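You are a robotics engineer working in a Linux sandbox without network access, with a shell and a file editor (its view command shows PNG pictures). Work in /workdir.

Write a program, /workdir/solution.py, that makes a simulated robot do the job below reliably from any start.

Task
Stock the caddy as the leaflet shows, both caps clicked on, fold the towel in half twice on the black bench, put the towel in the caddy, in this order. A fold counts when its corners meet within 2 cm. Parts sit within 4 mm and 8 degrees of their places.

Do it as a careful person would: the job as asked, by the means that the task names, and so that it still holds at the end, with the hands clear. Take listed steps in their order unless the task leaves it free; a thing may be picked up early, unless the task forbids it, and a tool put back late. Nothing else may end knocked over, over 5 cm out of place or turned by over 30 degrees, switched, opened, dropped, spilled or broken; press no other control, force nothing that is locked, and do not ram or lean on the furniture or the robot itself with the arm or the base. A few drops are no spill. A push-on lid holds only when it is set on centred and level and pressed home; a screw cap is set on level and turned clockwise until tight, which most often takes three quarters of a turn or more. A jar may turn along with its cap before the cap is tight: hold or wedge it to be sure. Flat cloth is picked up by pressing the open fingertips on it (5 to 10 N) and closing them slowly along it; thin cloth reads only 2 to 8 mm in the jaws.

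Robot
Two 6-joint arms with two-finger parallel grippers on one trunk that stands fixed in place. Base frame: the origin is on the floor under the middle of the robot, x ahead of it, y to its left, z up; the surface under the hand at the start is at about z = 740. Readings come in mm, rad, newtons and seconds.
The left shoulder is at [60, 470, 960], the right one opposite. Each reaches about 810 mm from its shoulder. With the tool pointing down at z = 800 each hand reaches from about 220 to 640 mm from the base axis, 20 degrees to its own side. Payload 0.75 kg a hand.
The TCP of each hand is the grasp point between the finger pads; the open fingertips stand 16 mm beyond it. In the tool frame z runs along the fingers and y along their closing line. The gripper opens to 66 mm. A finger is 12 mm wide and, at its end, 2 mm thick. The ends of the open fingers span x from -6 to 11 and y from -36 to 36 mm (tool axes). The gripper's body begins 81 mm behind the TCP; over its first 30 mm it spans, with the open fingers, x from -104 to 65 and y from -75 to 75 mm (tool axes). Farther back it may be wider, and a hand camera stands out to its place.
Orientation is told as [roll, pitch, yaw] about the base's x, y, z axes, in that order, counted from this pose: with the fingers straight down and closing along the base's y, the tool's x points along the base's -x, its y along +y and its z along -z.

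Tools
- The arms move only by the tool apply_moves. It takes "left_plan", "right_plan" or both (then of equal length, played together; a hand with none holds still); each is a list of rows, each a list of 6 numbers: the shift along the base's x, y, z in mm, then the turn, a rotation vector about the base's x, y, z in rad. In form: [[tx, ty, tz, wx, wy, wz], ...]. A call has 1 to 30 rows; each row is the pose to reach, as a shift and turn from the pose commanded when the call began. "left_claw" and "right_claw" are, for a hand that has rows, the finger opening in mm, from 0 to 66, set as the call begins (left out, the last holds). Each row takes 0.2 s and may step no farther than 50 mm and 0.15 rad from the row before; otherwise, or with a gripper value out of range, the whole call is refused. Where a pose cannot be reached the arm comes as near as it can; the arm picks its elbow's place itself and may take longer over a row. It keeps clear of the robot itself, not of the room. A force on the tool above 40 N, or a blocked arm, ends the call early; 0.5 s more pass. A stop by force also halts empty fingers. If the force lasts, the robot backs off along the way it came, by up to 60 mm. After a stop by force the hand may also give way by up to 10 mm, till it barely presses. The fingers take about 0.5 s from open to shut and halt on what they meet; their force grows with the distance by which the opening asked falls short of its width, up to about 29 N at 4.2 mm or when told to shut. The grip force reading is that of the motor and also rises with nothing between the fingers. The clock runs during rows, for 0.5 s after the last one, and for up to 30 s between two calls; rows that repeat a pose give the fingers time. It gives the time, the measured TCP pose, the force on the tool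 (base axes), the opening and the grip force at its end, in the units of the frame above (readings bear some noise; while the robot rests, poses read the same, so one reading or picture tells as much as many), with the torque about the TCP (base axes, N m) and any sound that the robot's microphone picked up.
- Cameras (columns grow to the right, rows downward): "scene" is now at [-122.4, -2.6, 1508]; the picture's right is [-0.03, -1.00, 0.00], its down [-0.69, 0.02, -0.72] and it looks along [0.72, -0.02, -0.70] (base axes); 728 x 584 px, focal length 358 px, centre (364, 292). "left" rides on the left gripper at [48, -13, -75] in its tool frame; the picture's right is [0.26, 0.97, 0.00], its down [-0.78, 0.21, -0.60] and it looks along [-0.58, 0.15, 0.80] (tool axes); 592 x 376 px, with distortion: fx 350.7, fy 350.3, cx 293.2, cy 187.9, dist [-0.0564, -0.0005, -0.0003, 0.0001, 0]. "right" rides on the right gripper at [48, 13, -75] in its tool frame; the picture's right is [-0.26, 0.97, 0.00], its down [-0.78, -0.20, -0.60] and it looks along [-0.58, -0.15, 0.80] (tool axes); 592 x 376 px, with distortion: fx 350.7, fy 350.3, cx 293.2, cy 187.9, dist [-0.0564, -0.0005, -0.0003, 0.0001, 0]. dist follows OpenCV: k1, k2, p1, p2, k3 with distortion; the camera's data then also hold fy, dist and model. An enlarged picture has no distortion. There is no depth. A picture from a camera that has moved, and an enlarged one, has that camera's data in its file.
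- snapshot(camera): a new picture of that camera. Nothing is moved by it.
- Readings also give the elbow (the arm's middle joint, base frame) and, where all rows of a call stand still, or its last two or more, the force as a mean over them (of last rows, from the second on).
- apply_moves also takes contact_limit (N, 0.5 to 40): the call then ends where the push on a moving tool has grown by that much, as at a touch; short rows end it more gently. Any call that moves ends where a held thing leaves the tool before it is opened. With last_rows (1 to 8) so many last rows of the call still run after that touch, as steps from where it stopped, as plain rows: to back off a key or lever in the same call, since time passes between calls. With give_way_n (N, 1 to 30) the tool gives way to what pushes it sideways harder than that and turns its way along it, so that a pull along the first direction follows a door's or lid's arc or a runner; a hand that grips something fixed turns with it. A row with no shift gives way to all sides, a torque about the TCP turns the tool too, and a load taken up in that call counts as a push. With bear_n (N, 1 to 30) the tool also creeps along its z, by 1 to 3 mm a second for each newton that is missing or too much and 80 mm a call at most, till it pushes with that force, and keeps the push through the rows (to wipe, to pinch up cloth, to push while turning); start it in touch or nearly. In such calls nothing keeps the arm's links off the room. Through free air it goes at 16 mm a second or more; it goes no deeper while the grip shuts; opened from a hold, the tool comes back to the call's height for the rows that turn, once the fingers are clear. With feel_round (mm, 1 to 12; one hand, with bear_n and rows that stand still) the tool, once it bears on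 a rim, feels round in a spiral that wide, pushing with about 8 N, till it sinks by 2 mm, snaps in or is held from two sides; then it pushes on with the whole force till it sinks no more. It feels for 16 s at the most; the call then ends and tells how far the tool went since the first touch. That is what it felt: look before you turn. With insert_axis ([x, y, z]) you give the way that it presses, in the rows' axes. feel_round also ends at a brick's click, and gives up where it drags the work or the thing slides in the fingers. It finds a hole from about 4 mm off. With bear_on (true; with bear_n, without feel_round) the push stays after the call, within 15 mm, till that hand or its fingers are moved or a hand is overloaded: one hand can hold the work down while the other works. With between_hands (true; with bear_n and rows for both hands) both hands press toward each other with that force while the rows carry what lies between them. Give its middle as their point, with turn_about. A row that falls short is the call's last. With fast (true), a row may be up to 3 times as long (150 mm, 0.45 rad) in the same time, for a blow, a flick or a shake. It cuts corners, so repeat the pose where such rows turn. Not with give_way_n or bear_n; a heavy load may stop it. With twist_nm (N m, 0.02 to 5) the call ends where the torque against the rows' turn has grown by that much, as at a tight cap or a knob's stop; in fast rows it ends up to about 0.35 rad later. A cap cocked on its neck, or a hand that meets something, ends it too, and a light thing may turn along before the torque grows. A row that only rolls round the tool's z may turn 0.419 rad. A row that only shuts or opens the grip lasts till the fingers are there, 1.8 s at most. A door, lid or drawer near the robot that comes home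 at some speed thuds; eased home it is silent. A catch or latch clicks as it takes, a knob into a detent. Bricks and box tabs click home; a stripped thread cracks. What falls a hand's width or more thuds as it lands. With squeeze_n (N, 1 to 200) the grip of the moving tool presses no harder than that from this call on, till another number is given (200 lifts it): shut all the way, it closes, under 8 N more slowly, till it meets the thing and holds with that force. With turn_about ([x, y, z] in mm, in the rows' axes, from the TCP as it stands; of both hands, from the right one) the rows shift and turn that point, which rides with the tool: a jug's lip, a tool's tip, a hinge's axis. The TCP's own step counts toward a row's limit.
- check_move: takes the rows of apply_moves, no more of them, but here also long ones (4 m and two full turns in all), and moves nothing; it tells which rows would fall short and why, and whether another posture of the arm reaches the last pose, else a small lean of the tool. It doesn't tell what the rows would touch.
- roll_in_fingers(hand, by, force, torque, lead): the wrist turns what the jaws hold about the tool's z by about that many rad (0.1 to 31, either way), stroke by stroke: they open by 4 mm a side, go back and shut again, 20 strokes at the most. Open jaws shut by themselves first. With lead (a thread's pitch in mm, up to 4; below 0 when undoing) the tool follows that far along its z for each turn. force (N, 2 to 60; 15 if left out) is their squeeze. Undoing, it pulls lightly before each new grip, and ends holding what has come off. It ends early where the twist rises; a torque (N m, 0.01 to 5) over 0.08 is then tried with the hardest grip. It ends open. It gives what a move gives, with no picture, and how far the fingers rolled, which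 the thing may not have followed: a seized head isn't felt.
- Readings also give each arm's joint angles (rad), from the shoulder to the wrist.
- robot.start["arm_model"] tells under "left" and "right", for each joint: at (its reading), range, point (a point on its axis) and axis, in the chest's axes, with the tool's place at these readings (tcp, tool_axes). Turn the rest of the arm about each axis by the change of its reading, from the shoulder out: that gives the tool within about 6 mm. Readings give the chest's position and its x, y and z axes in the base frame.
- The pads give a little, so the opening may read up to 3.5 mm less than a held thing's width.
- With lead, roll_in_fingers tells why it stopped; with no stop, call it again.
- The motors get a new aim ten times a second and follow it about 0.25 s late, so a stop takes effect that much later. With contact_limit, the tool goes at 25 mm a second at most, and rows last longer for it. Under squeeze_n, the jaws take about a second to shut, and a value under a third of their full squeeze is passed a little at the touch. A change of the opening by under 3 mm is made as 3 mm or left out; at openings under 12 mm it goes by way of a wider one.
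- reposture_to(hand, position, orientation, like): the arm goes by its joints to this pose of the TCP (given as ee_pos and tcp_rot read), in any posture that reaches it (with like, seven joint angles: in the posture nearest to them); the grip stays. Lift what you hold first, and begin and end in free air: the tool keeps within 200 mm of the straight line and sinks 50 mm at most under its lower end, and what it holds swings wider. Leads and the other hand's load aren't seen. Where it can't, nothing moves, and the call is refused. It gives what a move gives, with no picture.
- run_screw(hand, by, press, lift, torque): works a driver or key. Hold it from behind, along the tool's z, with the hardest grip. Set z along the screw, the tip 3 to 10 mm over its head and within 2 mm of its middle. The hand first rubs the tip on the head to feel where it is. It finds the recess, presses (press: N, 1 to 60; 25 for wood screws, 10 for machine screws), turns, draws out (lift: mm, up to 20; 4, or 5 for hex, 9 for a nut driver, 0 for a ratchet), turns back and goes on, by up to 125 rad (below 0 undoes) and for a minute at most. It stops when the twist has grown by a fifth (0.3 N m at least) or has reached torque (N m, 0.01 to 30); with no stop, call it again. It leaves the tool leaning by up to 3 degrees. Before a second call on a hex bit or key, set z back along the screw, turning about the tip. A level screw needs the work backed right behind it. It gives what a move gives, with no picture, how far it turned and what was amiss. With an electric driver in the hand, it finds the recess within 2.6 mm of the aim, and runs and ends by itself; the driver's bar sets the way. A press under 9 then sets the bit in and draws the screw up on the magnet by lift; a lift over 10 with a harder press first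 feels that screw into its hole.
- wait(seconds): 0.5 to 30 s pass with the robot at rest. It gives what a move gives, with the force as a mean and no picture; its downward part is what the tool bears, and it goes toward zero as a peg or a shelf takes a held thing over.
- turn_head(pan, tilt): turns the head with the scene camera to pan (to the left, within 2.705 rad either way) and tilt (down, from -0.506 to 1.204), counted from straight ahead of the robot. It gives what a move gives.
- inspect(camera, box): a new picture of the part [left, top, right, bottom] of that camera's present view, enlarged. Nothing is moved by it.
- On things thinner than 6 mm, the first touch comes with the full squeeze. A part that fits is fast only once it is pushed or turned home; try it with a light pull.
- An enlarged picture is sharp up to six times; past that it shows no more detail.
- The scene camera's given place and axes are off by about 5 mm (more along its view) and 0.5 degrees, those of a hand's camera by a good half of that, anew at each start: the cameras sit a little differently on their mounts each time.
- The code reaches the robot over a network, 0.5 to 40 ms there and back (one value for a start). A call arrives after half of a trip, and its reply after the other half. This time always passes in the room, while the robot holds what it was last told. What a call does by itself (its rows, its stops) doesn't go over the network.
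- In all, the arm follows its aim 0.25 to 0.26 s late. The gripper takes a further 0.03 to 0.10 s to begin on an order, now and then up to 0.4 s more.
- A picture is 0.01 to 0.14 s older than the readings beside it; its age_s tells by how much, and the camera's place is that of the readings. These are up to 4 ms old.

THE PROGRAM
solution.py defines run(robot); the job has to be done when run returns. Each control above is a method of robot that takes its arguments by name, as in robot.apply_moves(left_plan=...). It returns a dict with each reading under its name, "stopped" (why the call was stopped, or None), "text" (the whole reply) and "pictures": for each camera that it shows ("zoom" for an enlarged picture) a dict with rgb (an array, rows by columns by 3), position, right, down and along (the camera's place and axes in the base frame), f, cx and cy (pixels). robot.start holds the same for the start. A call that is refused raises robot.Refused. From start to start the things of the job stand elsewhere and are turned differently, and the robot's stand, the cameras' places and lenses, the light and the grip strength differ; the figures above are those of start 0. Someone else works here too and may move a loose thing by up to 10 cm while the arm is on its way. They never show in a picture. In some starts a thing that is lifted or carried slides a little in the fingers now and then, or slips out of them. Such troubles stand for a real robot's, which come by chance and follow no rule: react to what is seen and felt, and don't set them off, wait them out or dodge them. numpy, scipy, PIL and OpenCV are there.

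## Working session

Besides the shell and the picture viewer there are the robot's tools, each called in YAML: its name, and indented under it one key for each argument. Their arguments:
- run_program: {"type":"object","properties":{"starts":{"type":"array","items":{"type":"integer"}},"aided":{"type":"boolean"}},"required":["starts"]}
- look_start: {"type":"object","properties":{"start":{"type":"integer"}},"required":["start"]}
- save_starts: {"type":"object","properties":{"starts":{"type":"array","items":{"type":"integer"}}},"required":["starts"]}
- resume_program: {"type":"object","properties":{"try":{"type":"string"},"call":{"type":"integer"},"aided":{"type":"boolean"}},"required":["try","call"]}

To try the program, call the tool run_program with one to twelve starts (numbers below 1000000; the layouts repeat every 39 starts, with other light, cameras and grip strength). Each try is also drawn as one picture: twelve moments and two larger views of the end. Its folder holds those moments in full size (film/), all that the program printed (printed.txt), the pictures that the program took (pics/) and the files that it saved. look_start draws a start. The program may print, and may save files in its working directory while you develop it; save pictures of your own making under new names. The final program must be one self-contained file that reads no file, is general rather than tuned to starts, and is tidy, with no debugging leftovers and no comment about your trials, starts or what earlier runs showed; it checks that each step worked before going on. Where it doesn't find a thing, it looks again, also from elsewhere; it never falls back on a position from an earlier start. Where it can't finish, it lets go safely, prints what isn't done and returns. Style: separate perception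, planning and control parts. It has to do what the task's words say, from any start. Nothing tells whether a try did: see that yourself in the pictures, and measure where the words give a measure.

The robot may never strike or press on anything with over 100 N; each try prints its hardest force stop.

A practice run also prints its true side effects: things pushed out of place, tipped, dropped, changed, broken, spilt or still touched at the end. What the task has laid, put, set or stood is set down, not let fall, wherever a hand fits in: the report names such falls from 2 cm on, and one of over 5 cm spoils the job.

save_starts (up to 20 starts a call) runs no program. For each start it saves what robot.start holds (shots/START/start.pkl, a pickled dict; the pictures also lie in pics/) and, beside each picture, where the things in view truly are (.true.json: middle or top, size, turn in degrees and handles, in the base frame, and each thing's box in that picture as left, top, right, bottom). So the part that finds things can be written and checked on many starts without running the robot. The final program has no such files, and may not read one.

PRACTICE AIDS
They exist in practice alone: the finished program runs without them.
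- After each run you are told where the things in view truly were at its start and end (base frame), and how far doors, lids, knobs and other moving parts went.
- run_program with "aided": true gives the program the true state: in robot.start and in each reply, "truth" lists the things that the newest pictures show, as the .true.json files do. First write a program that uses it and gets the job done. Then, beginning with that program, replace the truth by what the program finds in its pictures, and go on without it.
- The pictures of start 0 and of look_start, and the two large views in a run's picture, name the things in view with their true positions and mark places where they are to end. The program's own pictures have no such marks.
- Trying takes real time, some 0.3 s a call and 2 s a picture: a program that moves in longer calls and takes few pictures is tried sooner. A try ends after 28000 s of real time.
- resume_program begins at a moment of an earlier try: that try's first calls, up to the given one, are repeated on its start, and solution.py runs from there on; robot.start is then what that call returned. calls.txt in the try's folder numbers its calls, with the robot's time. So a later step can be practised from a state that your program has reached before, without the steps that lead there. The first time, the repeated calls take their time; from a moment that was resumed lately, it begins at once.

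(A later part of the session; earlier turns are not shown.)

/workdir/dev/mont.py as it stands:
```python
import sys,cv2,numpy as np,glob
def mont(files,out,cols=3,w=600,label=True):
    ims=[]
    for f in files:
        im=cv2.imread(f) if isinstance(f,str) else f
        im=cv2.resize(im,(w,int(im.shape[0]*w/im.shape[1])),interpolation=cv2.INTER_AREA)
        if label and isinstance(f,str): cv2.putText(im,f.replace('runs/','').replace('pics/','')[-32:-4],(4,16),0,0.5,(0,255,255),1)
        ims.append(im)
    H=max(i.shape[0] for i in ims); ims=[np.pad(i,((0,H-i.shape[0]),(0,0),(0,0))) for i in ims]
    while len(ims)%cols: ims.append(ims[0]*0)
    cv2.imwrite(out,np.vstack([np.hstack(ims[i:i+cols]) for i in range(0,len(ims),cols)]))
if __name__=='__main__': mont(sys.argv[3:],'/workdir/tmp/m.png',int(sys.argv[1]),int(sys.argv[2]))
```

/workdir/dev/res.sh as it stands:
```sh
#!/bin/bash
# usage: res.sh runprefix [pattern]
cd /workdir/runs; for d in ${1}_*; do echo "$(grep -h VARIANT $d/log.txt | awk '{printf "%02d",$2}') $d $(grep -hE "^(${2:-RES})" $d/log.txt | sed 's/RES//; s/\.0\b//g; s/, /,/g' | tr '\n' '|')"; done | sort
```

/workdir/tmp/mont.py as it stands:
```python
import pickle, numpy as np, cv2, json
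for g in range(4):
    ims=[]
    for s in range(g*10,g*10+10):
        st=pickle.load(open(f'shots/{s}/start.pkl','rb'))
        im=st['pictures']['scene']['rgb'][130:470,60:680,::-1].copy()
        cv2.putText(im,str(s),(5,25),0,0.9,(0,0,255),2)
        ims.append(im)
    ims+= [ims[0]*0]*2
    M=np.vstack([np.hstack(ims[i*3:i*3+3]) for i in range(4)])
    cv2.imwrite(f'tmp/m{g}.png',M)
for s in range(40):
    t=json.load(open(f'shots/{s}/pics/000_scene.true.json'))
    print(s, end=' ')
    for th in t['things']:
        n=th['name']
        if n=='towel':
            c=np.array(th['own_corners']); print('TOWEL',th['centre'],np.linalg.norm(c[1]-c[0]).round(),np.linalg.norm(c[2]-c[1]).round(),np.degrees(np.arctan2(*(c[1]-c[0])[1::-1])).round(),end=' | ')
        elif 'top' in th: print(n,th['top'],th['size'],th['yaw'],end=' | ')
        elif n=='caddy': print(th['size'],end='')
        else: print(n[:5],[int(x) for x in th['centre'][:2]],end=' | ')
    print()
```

run_program:
  starts: [23,140,218,296,335,413,452,491]
  aided: true

```text
start 23: the program ran to its end; ended at 108 s after 67 calls; force stops 0; side effects: none; picture: runs/023_start23/film.png
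truly, at the start (base frame, mm): round brush middle [291.0, 258.0, 768.0], turned -108.0 degrees; red tape roll middle [744.0, 230.0, 749.0], turned -55.0 degrees; blue tape roll middle [450.0, 245.0, 749.0], turned 56.0 degrees; waste bag roll middle [440.0, 438.0, 770.0], turned -33.0 degrees; peg cap middle [629.0, 247.0, 748.0], turned -99.0 degrees; peg cap middle [562.0, 209.0, 748.0], turned -4.0 degrees; towel middle [432.0, -39.0, 743.0], its own corners [[295.0, 180.0, 743.0], [267.0, -221.0, 743.0], [563.0, -251.0, 743.0], [590.0, 150.0, 743.0]], 100% lying open; black bench top [564.0, -30.0, 740.0], turned 0.0 degrees; caddy top [410.0, -375.0, 744.0], turned -90.0 degrees; caddy middle [448.0, -375.0, 790.0], turned -90.0 degrees
truly, at the end (base frame, mm): round brush middle [284.0, 249.0, 768.0], turned -101.0 degrees; red tape roll middle [744.0, 230.0, 749.0], turned -55.0 degrees; blue tape roll middle [402.0, 492.0, 749.0], turned 60.0 degrees; waste bag roll middle [440.0, 438.0, 770.0], turned -33.0 degrees; peg cap middle [629.0, 247.0, 748.0], turned -99.0 degrees; peg cap middle [562.0, 209.0, 748.0], turned -4.0 degrees; towel middle [402.0, -372.0, 757.0], its own corners [[308.0, -440.0, 758.0], [319.0, -396.0, 747.0], [303.0, -425.0, 747.0], [303.0, -440.0, 751.0]], 29% lying open; black bench top [564.0, -30.0, 740.0], turned 0.0 degrees; caddy top [410.0, -375.0, 744.0], turned -90.0 degrees; caddy middle [447.0, -375.0, 790.0], turned -90.0 degrees

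start 140: the program ran to its end; ended at 103 s after 65 calls; force stops 0; side effects: none; picture: runs/023_start140/film.png
truly, at the start (base frame, mm): round brush middle [291.0, 258.0, 768.0], turned -108.0 degrees; red tape roll middle [744.0, 230.0, 749.0], turned -55.0 degrees; blue tape roll middle [450.0, 245.0, 749.0], turned 56.0 degrees; waste bag roll middle [440.0, 438.0, 770.0], turned -33.0 degrees; peg cap middle [629.0, 247.0, 748.0], turned -99.0 degrees; peg cap middle [562.0, 209.0, 748.0], turned -4.0 degrees; towel middle [432.0, -39.0, 743.0], its own corners [[295.0, 180.0, 743.0], [267.0, -221.0, 743.0], [563.0, -251.0, 743.0], [590.0, 150.0, 743.0]], 100% lying open; black bench top [564.0, -30.0, 740.0], turned 0.0 degrees; caddy top [410.0, -375.0, 744.0], turned -90.0 degrees; caddy middle [448.0, -375.0, 790.0], turned -90.0 degrees
truly, at the end (base frame, mm): round brush middle [285.0, 249.0, 768.0], turned -104.0 degrees; red tape roll middle [744.0, 230.0, 749.0], turned -55.0 degrees; blue tape roll middle [403.0, 493.0, 749.0], turned 58.0 degrees; waste bag roll middle [440.0, 438.0, 770.0], turned -33.0 degrees; peg cap middle [629.0, 247.0, 748.0], turned -99.0 degrees; peg cap middle [562.0, 209.0, 748.0], turned -4.0 degrees; towel middle [422.0, -369.0, 758.0], its own corners [[355.0, -447.0, 771.0], [324.0, -410.0, 747.0], [330.0, -440.0, 757.0], [341.0, -445.0, 765.0]], 28% lying open; black bench top [564.0, -30.0, 740.0], turned 0.0 degrees; caddy top [410.0, -375.0, 744.0], turned -90.0 degrees; caddy middle [448.0, -375.0, 790.0], turned -90.0 degrees

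start 218: the program ran to its end; ended at 104 s after 63 calls; force stops 0; side effects: none; picture: runs/023_start218/film.png
truly, at the start (base frame, mm): round brush middle [291.0, 258.0, 768.0], turned -108.0 degrees; red tape roll middle [744.0, 230.0, 749.0], turned -55.0 degrees; blue tape roll middle [450.0, 245.0, 749.0], turned 56.0 degrees; waste bag roll middle [440.0, 438.0, 770.0], turned -33.0 degrees; peg cap middle [629.0, 247.0, 748.0], turned -99.0 degrees; peg cap middle [562.0, 209.0, 748.0], turned -4.0 degrees; towel middle [432.0, -39.0, 743.0], its own corners [[295.0, 180.0, 743.0], [267.0, -221.0, 743.0], [563.0, -251.0, 743.0], [590.0, 150.0, 743.0]], 100% lying open; black bench top [564.0, -30.0, 740.0], turned 0.0 degrees; caddy top [410.0, -375.0, 744.0], turned -90.0 degrees; caddy middle [448.0, -375.0, 790.0], turned -90.0 degrees
truly, at the end (base frame, mm): round brush middle [286.0, 250.0, 768.0], turned -105.0 degrees; red tape roll middle [744.0, 230.0, 749.0], turned -55.0 degrees; blue tape roll middle [404.0, 491.0, 749.0], turned 58.0 degrees; waste bag roll middle [440.0, 438.0, 770.0], turned -33.0 degrees; peg cap middle [629.0, 247.0, 748.0], turned -99.0 degrees; peg cap middle [562.0, 209.0, 748.0], turned -4.0 degrees; towel middle [415.0, -368.0, 758.0], its own corners [[349.0, -443.0, 782.0], [344.0, -381.0, 747.0], [318.0, -398.0, 747.0], [338.0, -448.0, 764.0]], 28% lying open; black bench top [564.0, -30.0, 740.0], turned 0.0 degrees; caddy top [410.0, -375.0, 744.0], turned -90.0 degrees; caddy middle [447.0, -375.0, 790.0], turned -90.0 degrees

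start 296: the program ran to its end; ended at 121 s after 73 calls; force stops 0; side effects: none; picture: runs/023_start296/film.png
truly, at the start (base frame, mm): round brush middle [291.0, 258.0, 768.0], turned -108.0 degrees; red tape roll middle [744.0, 230.0, 749.0], turned -55.0 degrees; blue tape roll middle [450.0, 245.0, 749.0], turned 56.0 degrees; waste bag roll middle [440.0, 438.0, 770.0], turned -33.0 degrees; peg cap middle [629.0, 247.0, 748.0], turned -99.0 degrees; peg cap middle [562.0, 209.0, 748.0], turned -4.0 degrees; towel middle [432.0, -39.0, 743.0], its own corners [[295.0, 180.0, 743.0], [267.0, -221.0, 743.0], [563.0, -251.0, 743.0], [590.0, 150.0, 743.0]], 100% lying open; black bench top [564.0, -30.0, 740.0], turned 0.0 degrees; caddy top [410.0, -375.0, 744.0], turned -90.0 degrees; caddy middle [448.0, -375.0, 790.0], turned -90.0 degrees
truly, at the end (base frame, mm): round brush middle [285.0, 249.0, 768.0], turned -105.0 degrees; red tape roll middle [744.0, 230.0, 749.0], turned -55.0 degrees; blue tape roll middle [399.0, 518.0, 749.0], turned 73.0 degrees; waste bag roll middle [440.0, 438.0, 770.0], turned -33.0 degrees; peg cap middle [629.0, 247.0, 748.0], turned -99.0 degrees; peg cap middle [562.0, 209.0, 748.0], turned -4.0 degrees; towel middle [416.0, -379.0, 760.0], its own corners [[342.0, -439.0, 788.0], [324.0, -432.0, 750.0], [323.0, -444.0, 757.0], [322.0, -442.0, 775.0]], 27% lying open; black bench top [564.0, -30.0, 740.0], turned 0.0 degrees; caddy top [410.0, -375.0, 744.0], turned -90.0 degrees; caddy middle [448.0, -375.0, 790.0], turned -90.0 degrees

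start 335: the program ran to its end; ended at 106 s after 66 calls; force stops 0; side effects: none; picture: runs/023_start335/film.png
truly, at the start (base frame, mm): round brush middle [291.0, 258.0, 768.0], turned -108.0 degrees; red tape roll middle [744.0, 230.0, 749.0], turned -55.0 degrees; blue tape roll middle [450.0, 245.0, 749.0], turned 56.0 degrees; waste bag roll middle [440.0, 438.0, 770.0], turned -33.0 degrees; peg cap middle [629.0, 247.0, 748.0], turned -99.0 degrees; peg cap middle [562.0, 209.0, 748.0], turned -4.0 degrees; towel middle [432.0, -39.0, 743.0], its own corners [[295.0, 180.0, 743.0], [267.0, -221.0, 743.0], [563.0, -251.0, 743.0], [590.0, 150.0, 743.0]], 100% lying open; black bench top [564.0, -30.0, 740.0], turned 0.0 degrees; caddy top [410.0, -375.0, 744.0], turned -90.0 degrees; caddy middle [448.0, -375.0, 790.0], turned -90.0 degrees
truly, at the end (base frame, mm): round brush middle [285.0, 252.0, 768.0], turned -104.0 degrees; red tape roll middle [744.0, 230.0, 749.0], turned -55.0 degrees; blue tape roll middle [405.0, 489.0, 749.0], turned 57.0 degrees; waste bag roll middle [440.0, 438.0, 770.0], turned -33.0 degrees; peg cap middle [629.0, 247.0, 748.0], turned -99.0 degrees; peg cap middle [562.0, 209.0, 748.0], turned -4.0 degrees; towel middle [417.0, -372.0, 760.0], its own corners [[323.0, -445.0, 759.0], [338.0, -409.0, 749.0], [320.0, -436.0, 747.0], [314.0, -438.0, 753.0]], 27% lying open; black bench top [564.0, -30.0, 740.0], turned 0.0 degrees; caddy top [410.0, -375.0, 744.0], turned -90.0 degrees; caddy middle [447.0, -375.0, 790.0], turned -90.0 degrees

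start 413: the program ran to its end; ended at 106 s after 67 calls; force stops 0; side effects: none; picture: runs/023_start413/film.png
truly, at the start (base frame, mm): round brush middle [291.0, 258.0, 768.0], turned -108.0 degrees; red tape roll middle [744.0, 230.0, 749.0], turned -55.0 degrees; blue tape roll middle [450.0, 245.0, 749.0], turned 56.0 degrees; waste bag roll middle [440.0, 438.0, 770.0], turned -33.0 degrees; peg cap middle [629.0, 247.0, 748.0], turned -99.0 degrees; peg cap middle [562.0, 209.0, 748.0], turned -4.0 degrees; towel middle [432.0, -39.0, 743.0], its own corners [[295.0, 180.0, 743.0], [267.0, -221.0, 743.0], [563.0, -251.0, 743.0], [590.0, 150.0, 743.0]], 100% lying open; black bench top [564.0, -30.0, 740.0], turned 0.0 degrees; caddy top [410.0, -375.0, 744.0], turned -90.0 degrees; caddy middle [448.0, -375.0, 790.0], turned -90.0 degrees
truly, at the end (base frame, mm): round brush middle [288.0, 254.0, 768.0], turned -106.0 degrees; red tape roll middle [744.0, 230.0, 749.0], turned -55.0 degrees; blue tape roll middle [403.0, 492.0, 749.0], turned 58.0 degrees; waste bag roll middle [440.0, 438.0, 770.0], turned -33.0 degrees; peg cap middle [629.0, 247.0, 748.0], turned -99.0 degrees; peg cap middle [562.0, 209.0, 748.0], turned -4.0 degrees; towel middle [414.0, -376.0, 759.0], its own corners [[334.0, -436.0, 768.0], [311.0, -414.0, 747.0], [321.0, -440.0, 747.0], [317.0, -441.0, 754.0]], 27% lying open; black bench top [564.0, -30.0, 740.0], turned 0.0 degrees; caddy top [410.0, -375.0, 744.0], turned -90.0 degrees; caddy middle [448.0, -375.0, 790.0], turned -90.0 degrees

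start 452: the program ran to its end; ended at 108 s after 66 calls; force stops 0; side effects: none; picture: runs/023_start452/film.png
truly, at the start (base frame, mm): round brush middle [291.0, 258.0, 768.0], turned -108.0 degrees; red tape roll middle [744.0, 230.0, 749.0], turned -55.0 degrees; blue tape roll middle [450.0, 245.0, 749.0], turned 56.0 degrees; waste bag roll middle [440.0, 438.0, 770.0], turned -33.0 degrees; peg cap middle [629.0, 247.0, 748.0], turned -99.0 degrees; peg cap middle [562.0, 209.0, 748.0], turned -4.0 degrees; towel middle [432.0, -39.0, 743.0], its own corners [[295.0, 180.0, 743.0], [267.0, -221.0, 743.0], [563.0, -251.0, 743.0], [590.0, 150.0, 743.0]], 100% lying open; black bench top [564.0, -30.0, 740.0], turned 0.0 degrees; caddy top [410.0, -375.0, 744.0], turned -90.0 degrees; caddy middle [448.0, -375.0, 790.0], turned -90.0 degrees
truly, at the end (base frame, mm): round brush middle [288.0, 253.0, 768.0], turned -106.0 degrees; red tape roll middle [744.0, 230.0, 749.0], turned -55.0 degrees; blue tape roll middle [402.0, 492.0, 749.0], turned 58.0 degrees; waste bag roll middle [440.0, 438.0, 770.0], turned -33.0 degrees; peg cap middle [629.0, 247.0, 748.0], turned -99.0 degrees; peg cap middle [562.0, 209.0, 748.0], turned -4.0 degrees; towel middle [415.0, -380.0, 759.0], its own corners [[339.0, -446.0, 770.0], [326.0, -434.0, 747.0], [327.0, -450.0, 751.0], [322.0, -443.0, 760.0]], 27% lying open; black bench top [564.0, -30.0, 740.0], turned 0.0 degrees; caddy top [410.0, -375.0, 744.0], turned -90.0 degrees; caddy middle [447.0, -375.0, 790.0], turned -90.0 degrees

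start 491: the program ran to its end; ended at 110 s after 67 calls; force stops 0; side effects: none; picture: runs/023_start491/film.png
truly, at the start (base frame, mm): round brush middle [291.0, 258.0, 768.0], turned -108.0 degrees; red tape roll middle [744.0, 230.0, 749.0], turned -55.0 degrees; blue tape roll middle [450.0, 245.0, 749.0], turned 56.0 degrees; waste bag roll middle [440.0, 438.0, 770.0], turned -33.0 degrees; peg cap middle [629.0, 247.0, 748.0], turned -99.0 degrees; peg cap middle [562.0, 209.0, 748.0], turned -4.0 degrees; towel middle [432.0, -39.0, 743.0], its own corners [[295.0, 180.0, 743.0], [267.0, -221.0, 743.0], [563.0, -251.0, 743.0], [590.0, 150.0, 743.0]], 100% lying open; black bench top [564.0, -30.0, 740.0], turned 0.0 degrees; caddy top [410.0, -375.0, 744.0], turned -90.0 degrees; caddy middle [448.0, -375.0, 790.0], turned -90.0 degrees
truly, at the end (base frame, mm): round brush middle [289.0, 256.0, 768.0], turned -107.0 degrees; red tape roll middle [744.0, 230.0, 749.0], turned -55.0 degrees; blue tape roll middle [403.0, 492.0, 749.0], turned 57.0 degrees; waste bag roll middle [440.0, 438.0, 770.0], turned -33.0 degrees; peg cap middle [629.0, 247.0, 748.0], turned -99.0 degrees; peg cap middle [562.0, 209.0, 748.0], turned -4.0 degrees; towel middle [420.0, -374.0, 759.0], its own corners [[351.0, -446.0, 764.0], [313.0, -415.0, 747.0], [324.0, -442.0, 747.0], [336.0, -449.0, 756.0]], 27% lying open; black bench top [564.0, -30.0, 740.0], turned 0.0 degrees; caddy top [410.0, -375.0, 744.0], turned -90.0 degrees; caddy middle [448.0, -375.0, 790.0], turned -90.0 degrees
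```

```bash
cd /workdir; dev/res.sh 023 | sed 's/| pinch[^|]*|/|/'; cd runs; python3 ../dev/mont.py 4 400 $(for s in $(../dev/res.sh 023 | cut -d' ' -f2); do ls $s/p/*zoom.png | tail -1; done)
```

```text
00 023_start296  [25,20] [16,6,[80,4],12,30] [55,54,15,12,22,['press',-10,40]]| F1 [5,-11] [8,-9]| g [1,-1,1] [1,-16,1] op 27.1 7.6| F2 20 [[-1,8],[8,-10],[5,-8]] mv [[1,10],[0,0],[-1,-4],[0,0]] err [-2,1,-3]| g [1,-0,0] [6,23,-1] op 41.2 13.3| hang 11.2 [14,-20,5,29]| t0 20 [[17,-7,40],[-2,-12,7],[-2,-10,28]]| tray 20 [-86,-57,6] [[18,-7,38],[-1,-12,7],[-2,-10,25]]|
01 023_start452  [25,10] [16,6,[80,4],12,30] [55,54,15,12,22,['spread',-25,6]]| F1 [6,-10] [8,-8]| g [3,-0,1] [1,-17,1] op 20.8 7.8| F2 21 [[-2,11],[8,-7],[4,-5]] mv [[5,9],[0,0],[-1,-5],[0,0]] err [-1,1,-2]| g [-1,-1,-0] [7,23,-1] op 42.9 14| hang 11.6 [13,-20,-4,27]| t0 18 [[13,-8,34],[1,-13,4],[-5,-8,20]]| tray 18 [-84,-59,3] [[13,-12,23],[1,-16,4],[-4,-9,13]]|
02 023_start23  [25,20] [16,12,[60,4],12,44] [55,54,15,12,22,['stroke',22,0]]| F1 [5,-12] [9,-9]| g [-2,-0,1] [1,-19,1] op 31.1 8| F2 16 [[4,5],[9,-10],[7,-11]] mv [[2,6],[0,0],[0,0],[0,0]] err [-2,1,-2]| g [-1,-2,0] [7,24,-1] op 39.5 14| hang 10.8 [12,0,0,24]| t0 48 [[11,-47,13],[-14,-29,0],[-5,-44,4]]| tray 47 [-91,-21,3] [[-11,-44,11],[-16,-29,0],[-16,-44,4]]|
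03 023_start335  [25,10] [16,12,[60,4],12,44] [55,54,15,12,22,['stroke',18,-25]]| F1 [5,-11] [9,-9]| g [1,-1,1] [2,-16,1] op 30 8.4| F2 18 [[4,7],[9,-9],[9,-10]] mv [[3,8],[0,0],[0,-2],[0,0]] err [-1,-0,-2]| g [1,-1,0] [5,23,-1] op 34.2 10| hang 8.4 [23,-8,-3,31]| t0 32 [[-7,-25,11],[-18,-20,-8],[-22,-23,8]]| tray 39 [-72,-34,5] [[-15,-36,10],[-18,-27,-2],[-24,-29,4]]|
04 023_start140  [25,20] [16,12,[80,30],12,44] [80,54,15,12,22,['press',-25,10]]| F1 [4,-10] [13,-9]| g [2,-2,1] [1,-17,2] op 28.3 7.8| F2 17 [[9,8],[14,-8],[10,-9]] mv [[2,10],[0,0],[1,0],[-1,0]] err [-1,1,-2]| g [0,-1,0] [7,21,-2] op 39.9 12.3| hang 11.2 [2,-30,-4,2]| t0 51 [[31,-41,22],[6,-31,6],[17,-39,17]]| tray 48 [-86,-35,3] [[31,-37,24],[6,-30,10],[17,-35,18]]|
05 023_start491  [25,10] [16,12,[80,30],12,44] [80,54,15,12,22,['spread',-25,6]]| F1 [7,-10] [6,-9]| g [-0,-0,1] [1,-19,1] op 31.2 6.8| F2 17 [[3,7],[6,-9],[7,-10]] mv [[2,10],[0,0],[0,-1],[0,0]] err [-1,1,-2]| g [1,-0,0] [4,28,-2] op 53.2 14.1| hang 10.6 [16,-31,-12,5]| t0 54 [[32,-44,17],[3,-33,6],[17,-43,12]]| tray 49 [-97,-40,3] [[38,-31,17],[11,-27,0],[23,-34,9]]|
06 023_start218  [25,20] [16,12,[60,20],20,44] [95,54,15,12,22,['stroke',22,0]]| F1 [9,-12] [7,-11]| g [-1,-1,1] [1,-17,1] op 27.6 8| F2 18 [[6,5],[8,-11],[12,-12]] mv [[1,8],[0,0],[0,0],[0,0]] err [-1,2,-2]| g [1,0,0] [6,23,-1] op 41.6 13.4| hang 10.8 [-5,-47,-35,-25]| t0 65 [[10,-61,32],[-26,-17,0],[-3,-65,15]]| tray 67 [-66,-6,3] [[5,-62,35],[-26,-17,0],[-6,-67,17]]|
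07 023_start413  [25,10] [16,12,[60,20],20,44] [55,50,12,12,22,['spread',-20,12]]| F1 [6,-12] [7,-10]| g [1,-1,1] [1,-16,1] op 21.4 8.3| F2 18 [[4,5],[8,-9],[9,-12]] mv [[2,9],[0,0],[0,0],[0,0]] err [-1,1,-2]| g [1,1,0] [6,25,1] op 45.4 12.5| hang 10.2 [20,-26,-6,30]| t0 41 [[26,-32,19],[9,-27,0],[7,-31,12]]| tray 32 [-99,-39,3] [[23,-22,21],[10,-26,0],[6,-27,7]]|
```

View /workdir/tmp/m.png

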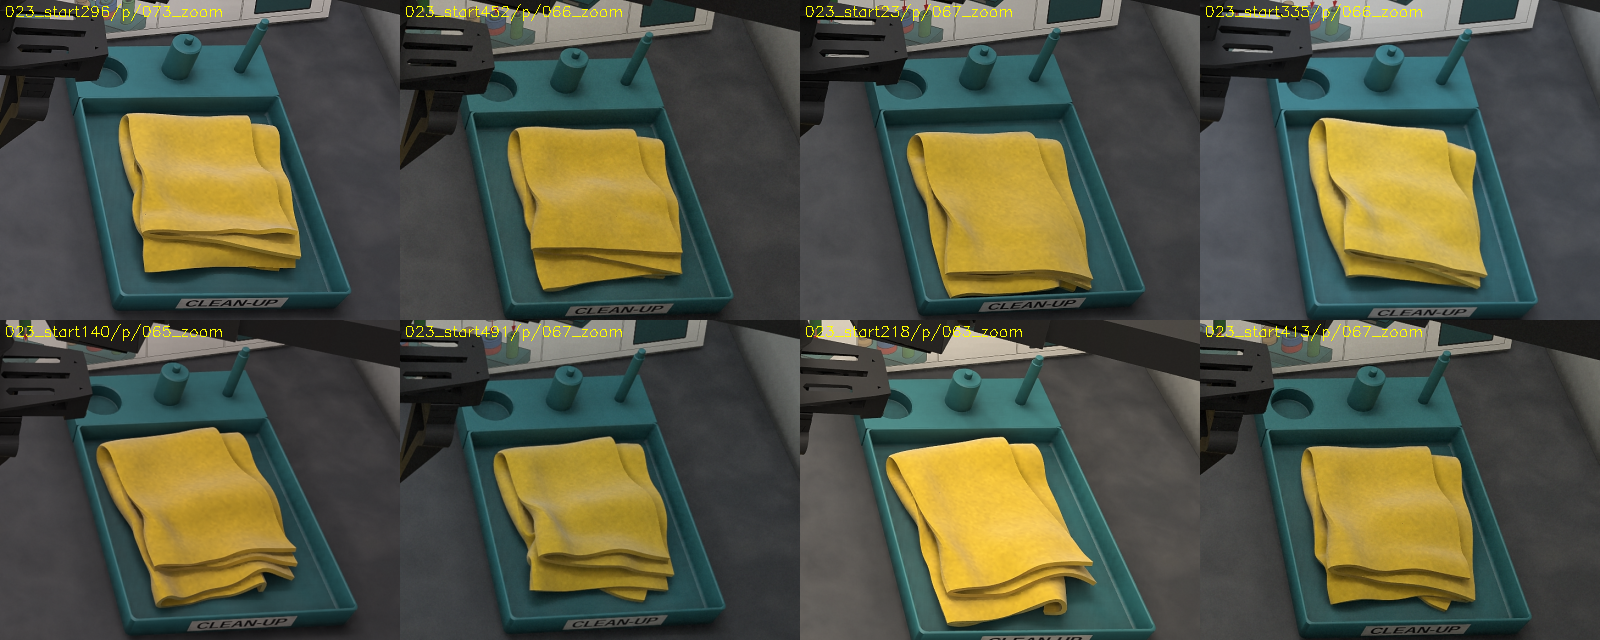

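```bash
cd /workdir
cd runs; for d in 018_start62 021_start179 021_start257 021_start374 022_start179 022_start257 022_start101 023_start296 017_start142 017_start103; do echo "== $d"; awk '/TOWEL/{exit} /apply/' $d/log.txt | sed 's/\.[0-9]\b//g; s/, /,/g; s/ F \[[^]]*\]//g; s/apply //' | cut -c1-130 | head -${N:-11} | tr '\n' ' ' | cut -c1-700; echo; done
```

```text
== 018_start62
 # 4 6 L [454,242,775] op 65 {'left_claw': 66}   # 5 8 L [456,243,775] op 50 {'left_claw': 0}   # 6 10 L [446,242,812] op 0  ['stopped in row 3 (left hand): the held thing left the tool; the commanded pose is now the measured  # 7 11 L [447,241,812] op 65 {'left_claw': 66}   # 8 14 L [405,488,846] op 65    # 9 16 L [382,302,932] op 65 R [380,-298,928] op 65   

== 021_start179
 # 4 4 L [453,247,775] op 66 {'left_claw': 66}   # 5 6 L [461,250,775] op 0 {'left_claw': 0}   # 6 10 L [400,490,761] op 0    # 7 11 L [399,491,759] op 65 {'left_claw': 66}   # 8 13 L [399,490,840] op 65    # 9 15 L [381,300,927] op 65 R [379,-301,930] op 66   

== 021_start257
 # 4 4 L [455,241,775] op 66 {'left_claw': 66}   # 5 5 L [461,245,776] op 0 {'left_claw': 0}   # 6 9 L [401,489,762] op 0    # 7 10 L [400,489,760] op 66 {'left_claw': 66}   # 8 12 L [400,490,840] op 66    # 9 15 L [379,301,929] op 66 R [380,-299,929] op 66   

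== 021_start374
 # 4 7 L [453,241,775] op 66 {'left_claw': 66}   # 5 8 L [460,244,775] op 0 {'left_claw': 0}   # 6 12 L [401,490,761] op 0    # 7 13 L [401,489,759] op 65 {'left_claw': 66}   # 8 15 L [400,490,841] op 65    # 9 18 L [380,300,930] op 65 R [380,-299,929] op 66   

== 022_start179
 # 4 4 L [453,247,775] op 66 {'left_claw': 66}   # 5 6 L [461,251,775] op 0 {'left_claw': 0}   # 6 10 L [400,490,760] op 0    # 7 11 L [398,490,760] op 65 {'left_claw': 66}   # 8 12 L [400,490,840] op 65    # 10 16 L [439,263,757] op 65 {'left_claw': 66}   # 11 18 L [439,263,757] op 51 {'left_claw': 0}   # 12 21 L [399,491,761] op 51    # 13 22 L [399,491,760] op 66 {'left_claw': 66}   # 14 24 L [402,492,841] op 66    # 15 26 L [379,299,930] op 66 R [379,-300,929] op 66   

== 022_start257
 # 4 4 L [455,241,775] op 66 {'left_claw': 66}   # 5 5 L [461,245,776] op 0 {'left_claw': 0}   # 6 9 L [401,489,762] op 0    # 7 10 L [400,489,760] op 66 {'left_claw': 66}   # 8 12 L [400,490,840] op 66    # 10 16 L [454,219,775] op 66 {'left_claw': 66}   # 11 17 L [461,220,776] op 0 {'left_claw': 0}   # 12 21 L [400,491,760] op 0    # 13 23 L [398,490,759] op 66 {'left_claw': 66}   # 14 24 L [401,489,841] op 66    # 15 27 L [381,298,929] op 66 R [380,-301,931] op 66   

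== 022_start101
 # 4 5 L [452,244,775] op 65 {'left_claw': 66}   # 5 6 L [459,250,775] op 0 {'left_claw': 0}   # 6 10 L [401,488,760] op 0    # 7 11 L [399,489,760] op 65 {'left_claw': 66}   # 8 13 L [402,490,842] op 65    # 10 16 L [465,258,775] op 65 {'left_claw': 66}   # 11 17 L [467,260,774] op 50 {'left_claw': 0}   # 12 20 L [448,315,835] op 0  ['stopped in row 6 (left hand): the held thing left the tool; the commanded pose is now the measure  # 13 21 L [448,315,835] op 65 {'left_claw': 66}   # 14 23 L [406,487,847] op 65    # 15 26 L [383,303,933] op 65 R [380,-300,930] op 65   

== 023_start296
 # 4 7 L [454,243,775] op 66 {'left_claw': 66}   # 5 8 L [459,245,775] op 0 {'left_claw': 0}   # 6 12 L [401,490,762] op 0    # 7 13 L [399,490,760] op 65 {'left_claw': 66}   # 8 15 L [399,491,841] op 65    # 10 18 L [466,221,775] op 66 {'left_claw': 66}   # 11 20 L [467,221,767] op 10 {'left_claw': 0}   # 12 24 L [402,492,766] op 10    # 13 25 L [400,492,761] op 65 {'left_claw': 66}   # 14 27 L [402,491,841] op 65    # 15 29 L [379,300,929] op 65 R [380,-299,930] op 66   

== 017_start142
 # 4 5 L [344,385,786] op 66 {'left_claw': 66}   # 5 7 L [343,386,785] op 30 {'left_claw': 0}   # 6 9 L [292,520,786] op 30    # 7 10 L [291,520,785] op 65 {'left_claw': 66}   # 8 12 L [291,520,867] op 65    # 9 16 L [351,305,782] op 65 {'left_claw': 66}   # 10 17 L [349,305,781] op 41 {'left_claw': 0}   # 11 19 L [353,373,857] op 0  ['stopped in row 6 (left hand): the held thing left the tool; the commanded pose is now the measure  # 12 21 L [354,373,857] op 65 {'left_claw': 66}   # 13 23 L [363,518,865] op 65    # 14 26 L [503,401,760] op 65 {'left_claw': 66}  

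== 017_start103
 # 4 5 L [343,384,785] op 66 {'left_claw': 66}   # 5 6 L [343,384,785] op 30 {'left_claw': 0}   # 6 9 L [292,521,786] op 30    # 7 10 L [291,520,785] op 65 {'left_claw': 66}   # 8 12 L [290,521,866] op 65    # 9 15 L [350,304,780] op 65 {'left_claw': 66}   # 10 16 L [350,304,779] op 0 {'left_claw': 0}   # 11 20 L [361,521,782] op 0    # 12 21 L [360,521,781] op 66 {'left_claw': 66}   # 13 23 L [359,521,862] op 66    # 14 26 L [502,400,759] op 66 {'left_claw': 66}  
```

```bash
cd /workdir; cat dev/vis.py dev/cad.py; cat tmp/ba.py | head -70; ls runs/006_start0/pics/*.png | head -20
```

```text
import numpy as np, cv2, json, pickle, glob
from scipy.spatial.transform import Rotation as Rot
def ex(w): return Rot.from_rotvec(w).as_matrix()
def rv(R): return Rot.from_matrix(R).as_rotvec()
def load(f):
    d=json.load(open(f[:-4]+'.json')); d['rgb']=cv2.imread(f)[:,:,::-1].copy(); return d
class View:
    def __init__(s,pic):
        s.rgb=pic['rgb']; s.p=np.array(pic['position'],float)
        A=np.array([pic['right'],pic['down'],pic['along']],float).T
        u,_,v=np.linalg.svd(A); s.R=u@v
        s.f=np.array([pic['f'],pic.get('fy',pic['f'])]); s.c=np.array([pic['cx'],pic['cy']])
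        s.k=np.array(pic.get('dist',[0,0,0,0,0]),float)
        s.img=cv2.GaussianBlur(np.sqrt(s.rgb.astype(np.float32)+4),(0,0),0.8)
        s.H,s.W=s.rgb.shape[:2]
    def px(s,Q):
        x=Q[...,:2]/np.maximum(Q[...,2:],1); r2=np.minimum((x*x).sum(-1,keepdims=True),2.5)
        return x*(1+s.k[0]*r2+s.k[1]*r2*r2)*s.f+s.c
    def sample(s,u,img=None):
        u=(u-0.5).astype(np.float32)
        return cv2.remap(s.img if img is None else img,u[...,0].reshape(len(u),-1),u[...,1].reshape(len(u),-1),cv2.INTER_LINEAR,borderMode=cv2.BORDER_REPLICATE).reshape(u.shape[:-1]+(-1,))
def line(a,b,n):
    a=np.array(a,float);b=np.array(b,float); t=(np.arange(n)[:,None]+.5)/n
    return np.hstack([a+(b-a)*t,np.tile((b-a)/np.linalg.norm(b-a),(n,1))])
def arc(c,r,z,a0,a1,n):
    a=a0+(a1-a0)*(np.arange(n)+.5)/n
    return np.stack([c[0]+r*np.cos(a),c[1]+r*np.sin(a),z+0*a,-np.sin(a),np.cos(a),0*a],1)
def sides(c,r,z0,z1,eye,n):
    d=eye[:2]-c; a=np.arctan2(d[1],d[0]); w=np.arccos(min(r/np.linalg.norm(d),1))
    return np.vstack([line([c[0]+r*np.cos(b),c[1]+r*np.sin(b),z0],[c[0]+r*np.cos(b),c[1]+r*np.sin(b),z1],n) for b in (a-w,a+w)]),a,w
def hid_cyl(P,eye,c,r,z0,z1):
    d=eye-P; o=P[:,:2]-c; a=(d[:,:2]**2).sum(1)+1e-9; b=(o*d[:,:2]).sum(1); q=b*b-a*((o*o).sum(1)-r*r)
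    sq=np.sqrt(np.maximum(q,0)); t0=(-b-sq)/a; t1=(-b+sq)/a
    s0=(z0-P[:,2])/d[:,2]; s1=(z1-P[:,2])/d[:,2]
    return (q>0)&(np.maximum(np.maximum(t0,np.minimum(s0,s1)),0)<np.minimum(np.minimum(t1,np.maximum(s0,s1)),1))
def search(v,M,R,t,L,mask=None):
    Q=M[:,:3]@R.T+t; u=v.px(Q); T=v.px(Q+0.05*M[:,3:6]@R.T)-u; T/=np.linalg.norm(T,axis=1,keepdims=True)+1e-12
    N=np.stack([-T[:,1],T[:,0]],1); s=np.arange(-L-1,L+1.01,0.5)
    g=u[:,None,None]+s[None,:,None,None]*N[:,None,None]+np.array([-2,-1,0,1,2])[None,None,:,None]*T[:,None,None]
    I=v.sample(g).mean(2); G=np.linalg.norm(I[:,2:]-I[:,:-2],axis=2); s=s[1:-1]
    pk=(G[:,1:-1]>=G[:,2:])&(G[:,1:-1]>G[:,:-2]); sc=np.where(pk,np.minimum(G[:,1:-1],0.6)*np.exp(-.5*(s[1:-1]/L)**2*2),0)
    j=sc.argmax(1)+1; i=np.arange(len(u)); a,b,c=G[i,j-1],G[i,j],G[i,j+1]
    off=s[j]+0.5*0.5*(a-c)/np.minimum(a-2*b+c,-1e-9)
    e=u+np.clip(off,-L,L)[:,None]*N
    ok=(sc.max(1)>0)&(b>0.08)&(u[:,0]>3)&(u[:,1]>3)&(u[:,0]<v.W-3)&(u[:,1]<v.H-3)&(Q[:,2]>20)
    if mask is not None: ok&=(v.sample(e[:,None],mask)[:,0,0]==0)&(v.sample(u[:,None],mask)[:,0,0]==0)
    return e,N,ok,b
def draw(v,M,R,t,im=None,col=(0,0,255),sc=2):
    if im is None: im=cv2.resize(np.clip(v.rgb[:,:,::-1]*1.4,0,255).astype(np.uint8),None,fx=sc,fy=sc,interpolation=cv2.INTER_CUBIC)
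    for u in v.px(M[:,:3]@R.T+t):
        if abs(u).max()<3000: cv2.circle(im,(int((u[0]*sc-.5)*16),int((u[1]*sc-.5)*16)),16,col,-1,cv2.LINE_AA,4)
    return im
from vis import *
D0=dict(x0=122.,x1=200.5,w=105.,h=30.,px=161.,wy=68.,wr=24.,wz=15.,ty=0.,tr=15.,th=70.,sr=4.,sh=78.,ny=-68.,nr=6.,nh=92.,nsh=100.,rim=30.,tw=108.,xn=-124.5,wx=161.,nx=161.,tr2=15.,nr2=6.,iw=104.)
def model(D,eye):
    d=type('D',(),D); L=[]
    L.append(line([d.x1,-d.w,d.h],[d.x1,d.w,d.h],40))
    for s in(-1,1):
        L.append(line([d.x0,s*d.w,d.h],[d.x1,s*d.w,d.h],14))
        L.append(line([d.xn+8,s*d.tw,d.rim],[d.x0-8,s*d.tw,d.rim],30))
    L.append(line([d.x0,-d.w+8,d.h],[d.x0,d.w-8,d.h],30))
    L.append(line([d.xn,-d.tw+8,d.rim],[d.xn,d.tw-8,d.rim],20))
    L.append(arc([d.wx,d.wy],d.wr,d.h,0,2*np.pi,40))
    for c,r,r2,h,sh in(([d.px,d.ty],d.tr,d.tr2,d.th,d.sh),([d.nx,d.ny],d.nr,d.nr2,d.nh,d.nsh)):
        c=np.array(c); S,a,w=sides(c,r,d.h+4,h-3,eye,10); L.append(S)
        L.append(arc(c,r,d.h,a-w*.8,a+w*.8,int(r)))
        L.append(arc(c,r2,h,0,2*np.pi,30) if r>10 else arc(c,r2,h,a-w,a+w,6))
        L.append(arc(c,d.sr,sh,0,2*np.pi,10))
    M=np.vstack(L); P=M[:,:3]
    hid=np.zeros(len(M),bool)
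    for c,r,z0,z1 in(([d.px,d.ty],d.tr-.6,d.h+.5,d.th-1.5),([d.nx,d.ny],d.nr-.6,d.h+.5,d.nh-1),([d.px,d.ty],d.sr-.6,d.th,d.sh-.5)):
        hid|=hid_cyl(P,eye,np.array(c),r,z0,z1)
    return M,~hid
import sys; sys.path.insert(0,'dev')
from cad import *; from mont import mont
from scipy.optimize import least_squares
from scipy.sparse import lil_matrix
np.set_printoptions(precision=2,suppress=True,linewidth=200)
D=dict(D0); D.update(w=108,tw=105,wy=70,ny=-72,ty=-2,wr=23,nr=5,nr2=5,tr=14.5,tr2=14,sr=3.5,px=162,wx=162,nx=162)
V=[]
for run in ['runs/006_start0','runs/006_start1']:
    tr=json.load(open(run+'/truth2.json')); o=np.array([t for t in tr if t['name']=='caddy' and 'top' in t][0]['top'],float); o[2]=740
    fs=sorted(glob.glob(run+'/pics/*right.png'))[1:17]
    mx=np.percentile([cv2.imread(f).max(2) for f in fs],90,axis=0)
    mask=cv2.dilate(cv2.morphologyEx((mx<52).astype(np.uint8),cv2.MORPH_OPEN,np.ones((3,3))),np.ones((9,9)))
    cv2.imwrite('tmp/mask.png',mask*255)
    for f in fs+[run+'/pics/003_zoom.png']:
        v=View(load(f)); V.append(dict(v=v,o=o,R=v.R.T.copy(),t=v.R.T@(o-v.p),mask=mask if 'right' in f else None,f=f))
for run in glob.glob('runs/005_*'):
    tr=json.load(open(run+'/truth2.json')); o=np.array([t for t in tr if t['name']=='caddy' and 'top' in t][0]['top'],float); o[2]=740
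    for f in ['004_zoom.png','005_zoom.png']:
        v=View(load(run+'/pics/'+f)); V.append(dict(v=v,o=o,R=v.R.T.copy(),t=v.R.T@(o-v.p),mask=None,f=run+f))
def fitpose(w,D,Ls):
    v=w['v']
    for L in Ls:
        R,t=w['R'],w['t']; M,vis=model(D,-R.T@t); e,N,ok,b=search(v,M,R,t,L,w['mask']); ok&=vis
        c=R@np.array([150,0,30.])+t
        def f(x):
            Q=(M[ok,:3]@R.T+t-c)@ex(x[:3]).T+c+x[3:]
            return np.r_[((v.px(Q)-e[ok])*N[ok]).sum(1),x[:3]*L*2,x[3:]*L*.02]
        x=least_squares(f,np.zeros(6),loss='cauchy',f_scale=L/4,x_scale=[.01]*3+[1]*3).x
        w['R']=ex(x[:3])@R; w['t']=ex(x[:3])@(t-c)+c+x[3:]
    w['res']=f(x)[:-6]
for w in V: fitpose(w,D,[20,20,14,10,8,6,4])
keys=[k for k in D if k not in('x1','w','wz','iw','h')]
for it,L in enumerate([6,4,3,3,2.5]):
    for w in V:
        R,t=w['R'],w['t']; w['eye']=-R.T@t; M,vis=model(D,w['eye']); e,N,ok,b=search(w['v'],M,R,t,L,w['mask']); w.update(e=e,N=N,ok=ok&vis)
    n=len(keys); H=np.zeros((n+6*len(V),)*2); g=np.zeros(len(H))
    for i,w in enumerate(V):
        def f(dx,x):
            DD=dict(D); 
            for k,d in zip(keys,dx): DD[k]=D[k]+d
            M,_=model(DD,w['eye'])
            if len(M)!=len(w['ok']): return f(-dx,x)*-1+2*r0
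            Q=(M[w['ok'],:3]@ex(x[:3]).T+x[3:])@w['R'].T+w['t']
            return ((w['v'].px(Q)-w['e'][w['ok']])*w['N'][w['ok']]).sum(1)
        r0=f(np.zeros(n),np.zeros(6)); J=[]
        for k in range(n+6):
            x=np.zeros(n+6); x[k]=1e-4; J.append((f(x[:n],x[n:])-r0)/1e-4)
        J=np.array(J).T; W=1/(1+(r0/(L/5))**2); idx=np.r_[0:n,n+6*i:n+6*i+6]
        H[np.ix_(idx,idx)]+=J.T@(J*W[:,None]); g[idx]+=J.T@(r0*W); w['res']=r0
    x=-np.linalg.solve(H+1e-3*np.eye(len(H)),g)
    for k,d in zip(keys,x): D[k]+=d
    for i,w in enumerate(V):
        y=x[n+6*i:n+6*i+6]; w['t']=w['t']+w['R']@y[3:]; w['R']=w['R']@ex(y[:3]); fitpose(w,D,[6,3,2.5])
print({k:round(float(x),2) for k,x in D.items()})
for w in V[:34]:
    v=w['v']; Rc=w['R'].T; pc=w['o']-Rc@w['t']; dR=Rc@v.R.T
    tcpc=np.array([[-0.26,0.97,0],[-.78,-.2,-.6],[-.58,-.15,.8]])@np.array([-48,-13,75.])
    print(w['f'][9:],len(w['res']),np.median(abs(w['res'])).round(2),'rot',np.degrees(rv(dR)),'cam',pc-v.p,'tcp',pc+Rc@tcpc-v.p-v.R@tcpc)
ims=[draw(w['v'],(lambda a:a[0][a[1]])(model(D,-w['R'].T@w['t'])),w['R'],w['t']) for w in [V[4],V[9],V[17+3],V[-1]]]
mont(ims,'tmp/m.png',2,950)
runs/006_start0/pics/000_left.png
runs/006_start0/pics/000_right.png
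runs/006_start0/pics/000_scene.png
runs/006_start0/pics/002_scene.png
runs/006_start0/pics/003_zoom.png
runs/006_start0/pics/007_right.png
runs/006_start0/pics/012_right.png
runs/006_start0/pics/016_right.png
runs/006_start0/pics/020_right.png
runs/006_start0/pics/025_right.png
runs/006_start0/pics/029_right.png
runs/006_start0/pics/034_right.png
runs/006_start0/pics/038_right.png
runs/006_start0/pics/043_right.png
runs/006_start0/pics/048_right.png
runs/006_start0/pics/052_right.png
runs/006_start0/pics/057_right.png
runs/006_start0/pics/061_right.png
runs/006_start0/pics/066_right.png
runs/006_start0/pics/070_right.png
```

```bash
cd /workdir; python3 dev/mont.py 3 560 runs/005_start5/pics/00{3,5,6}*.png $(ls runs/006_start0/pics/*right.png | sed -n '2p;4p;6p')
```

```text
(no output)
```

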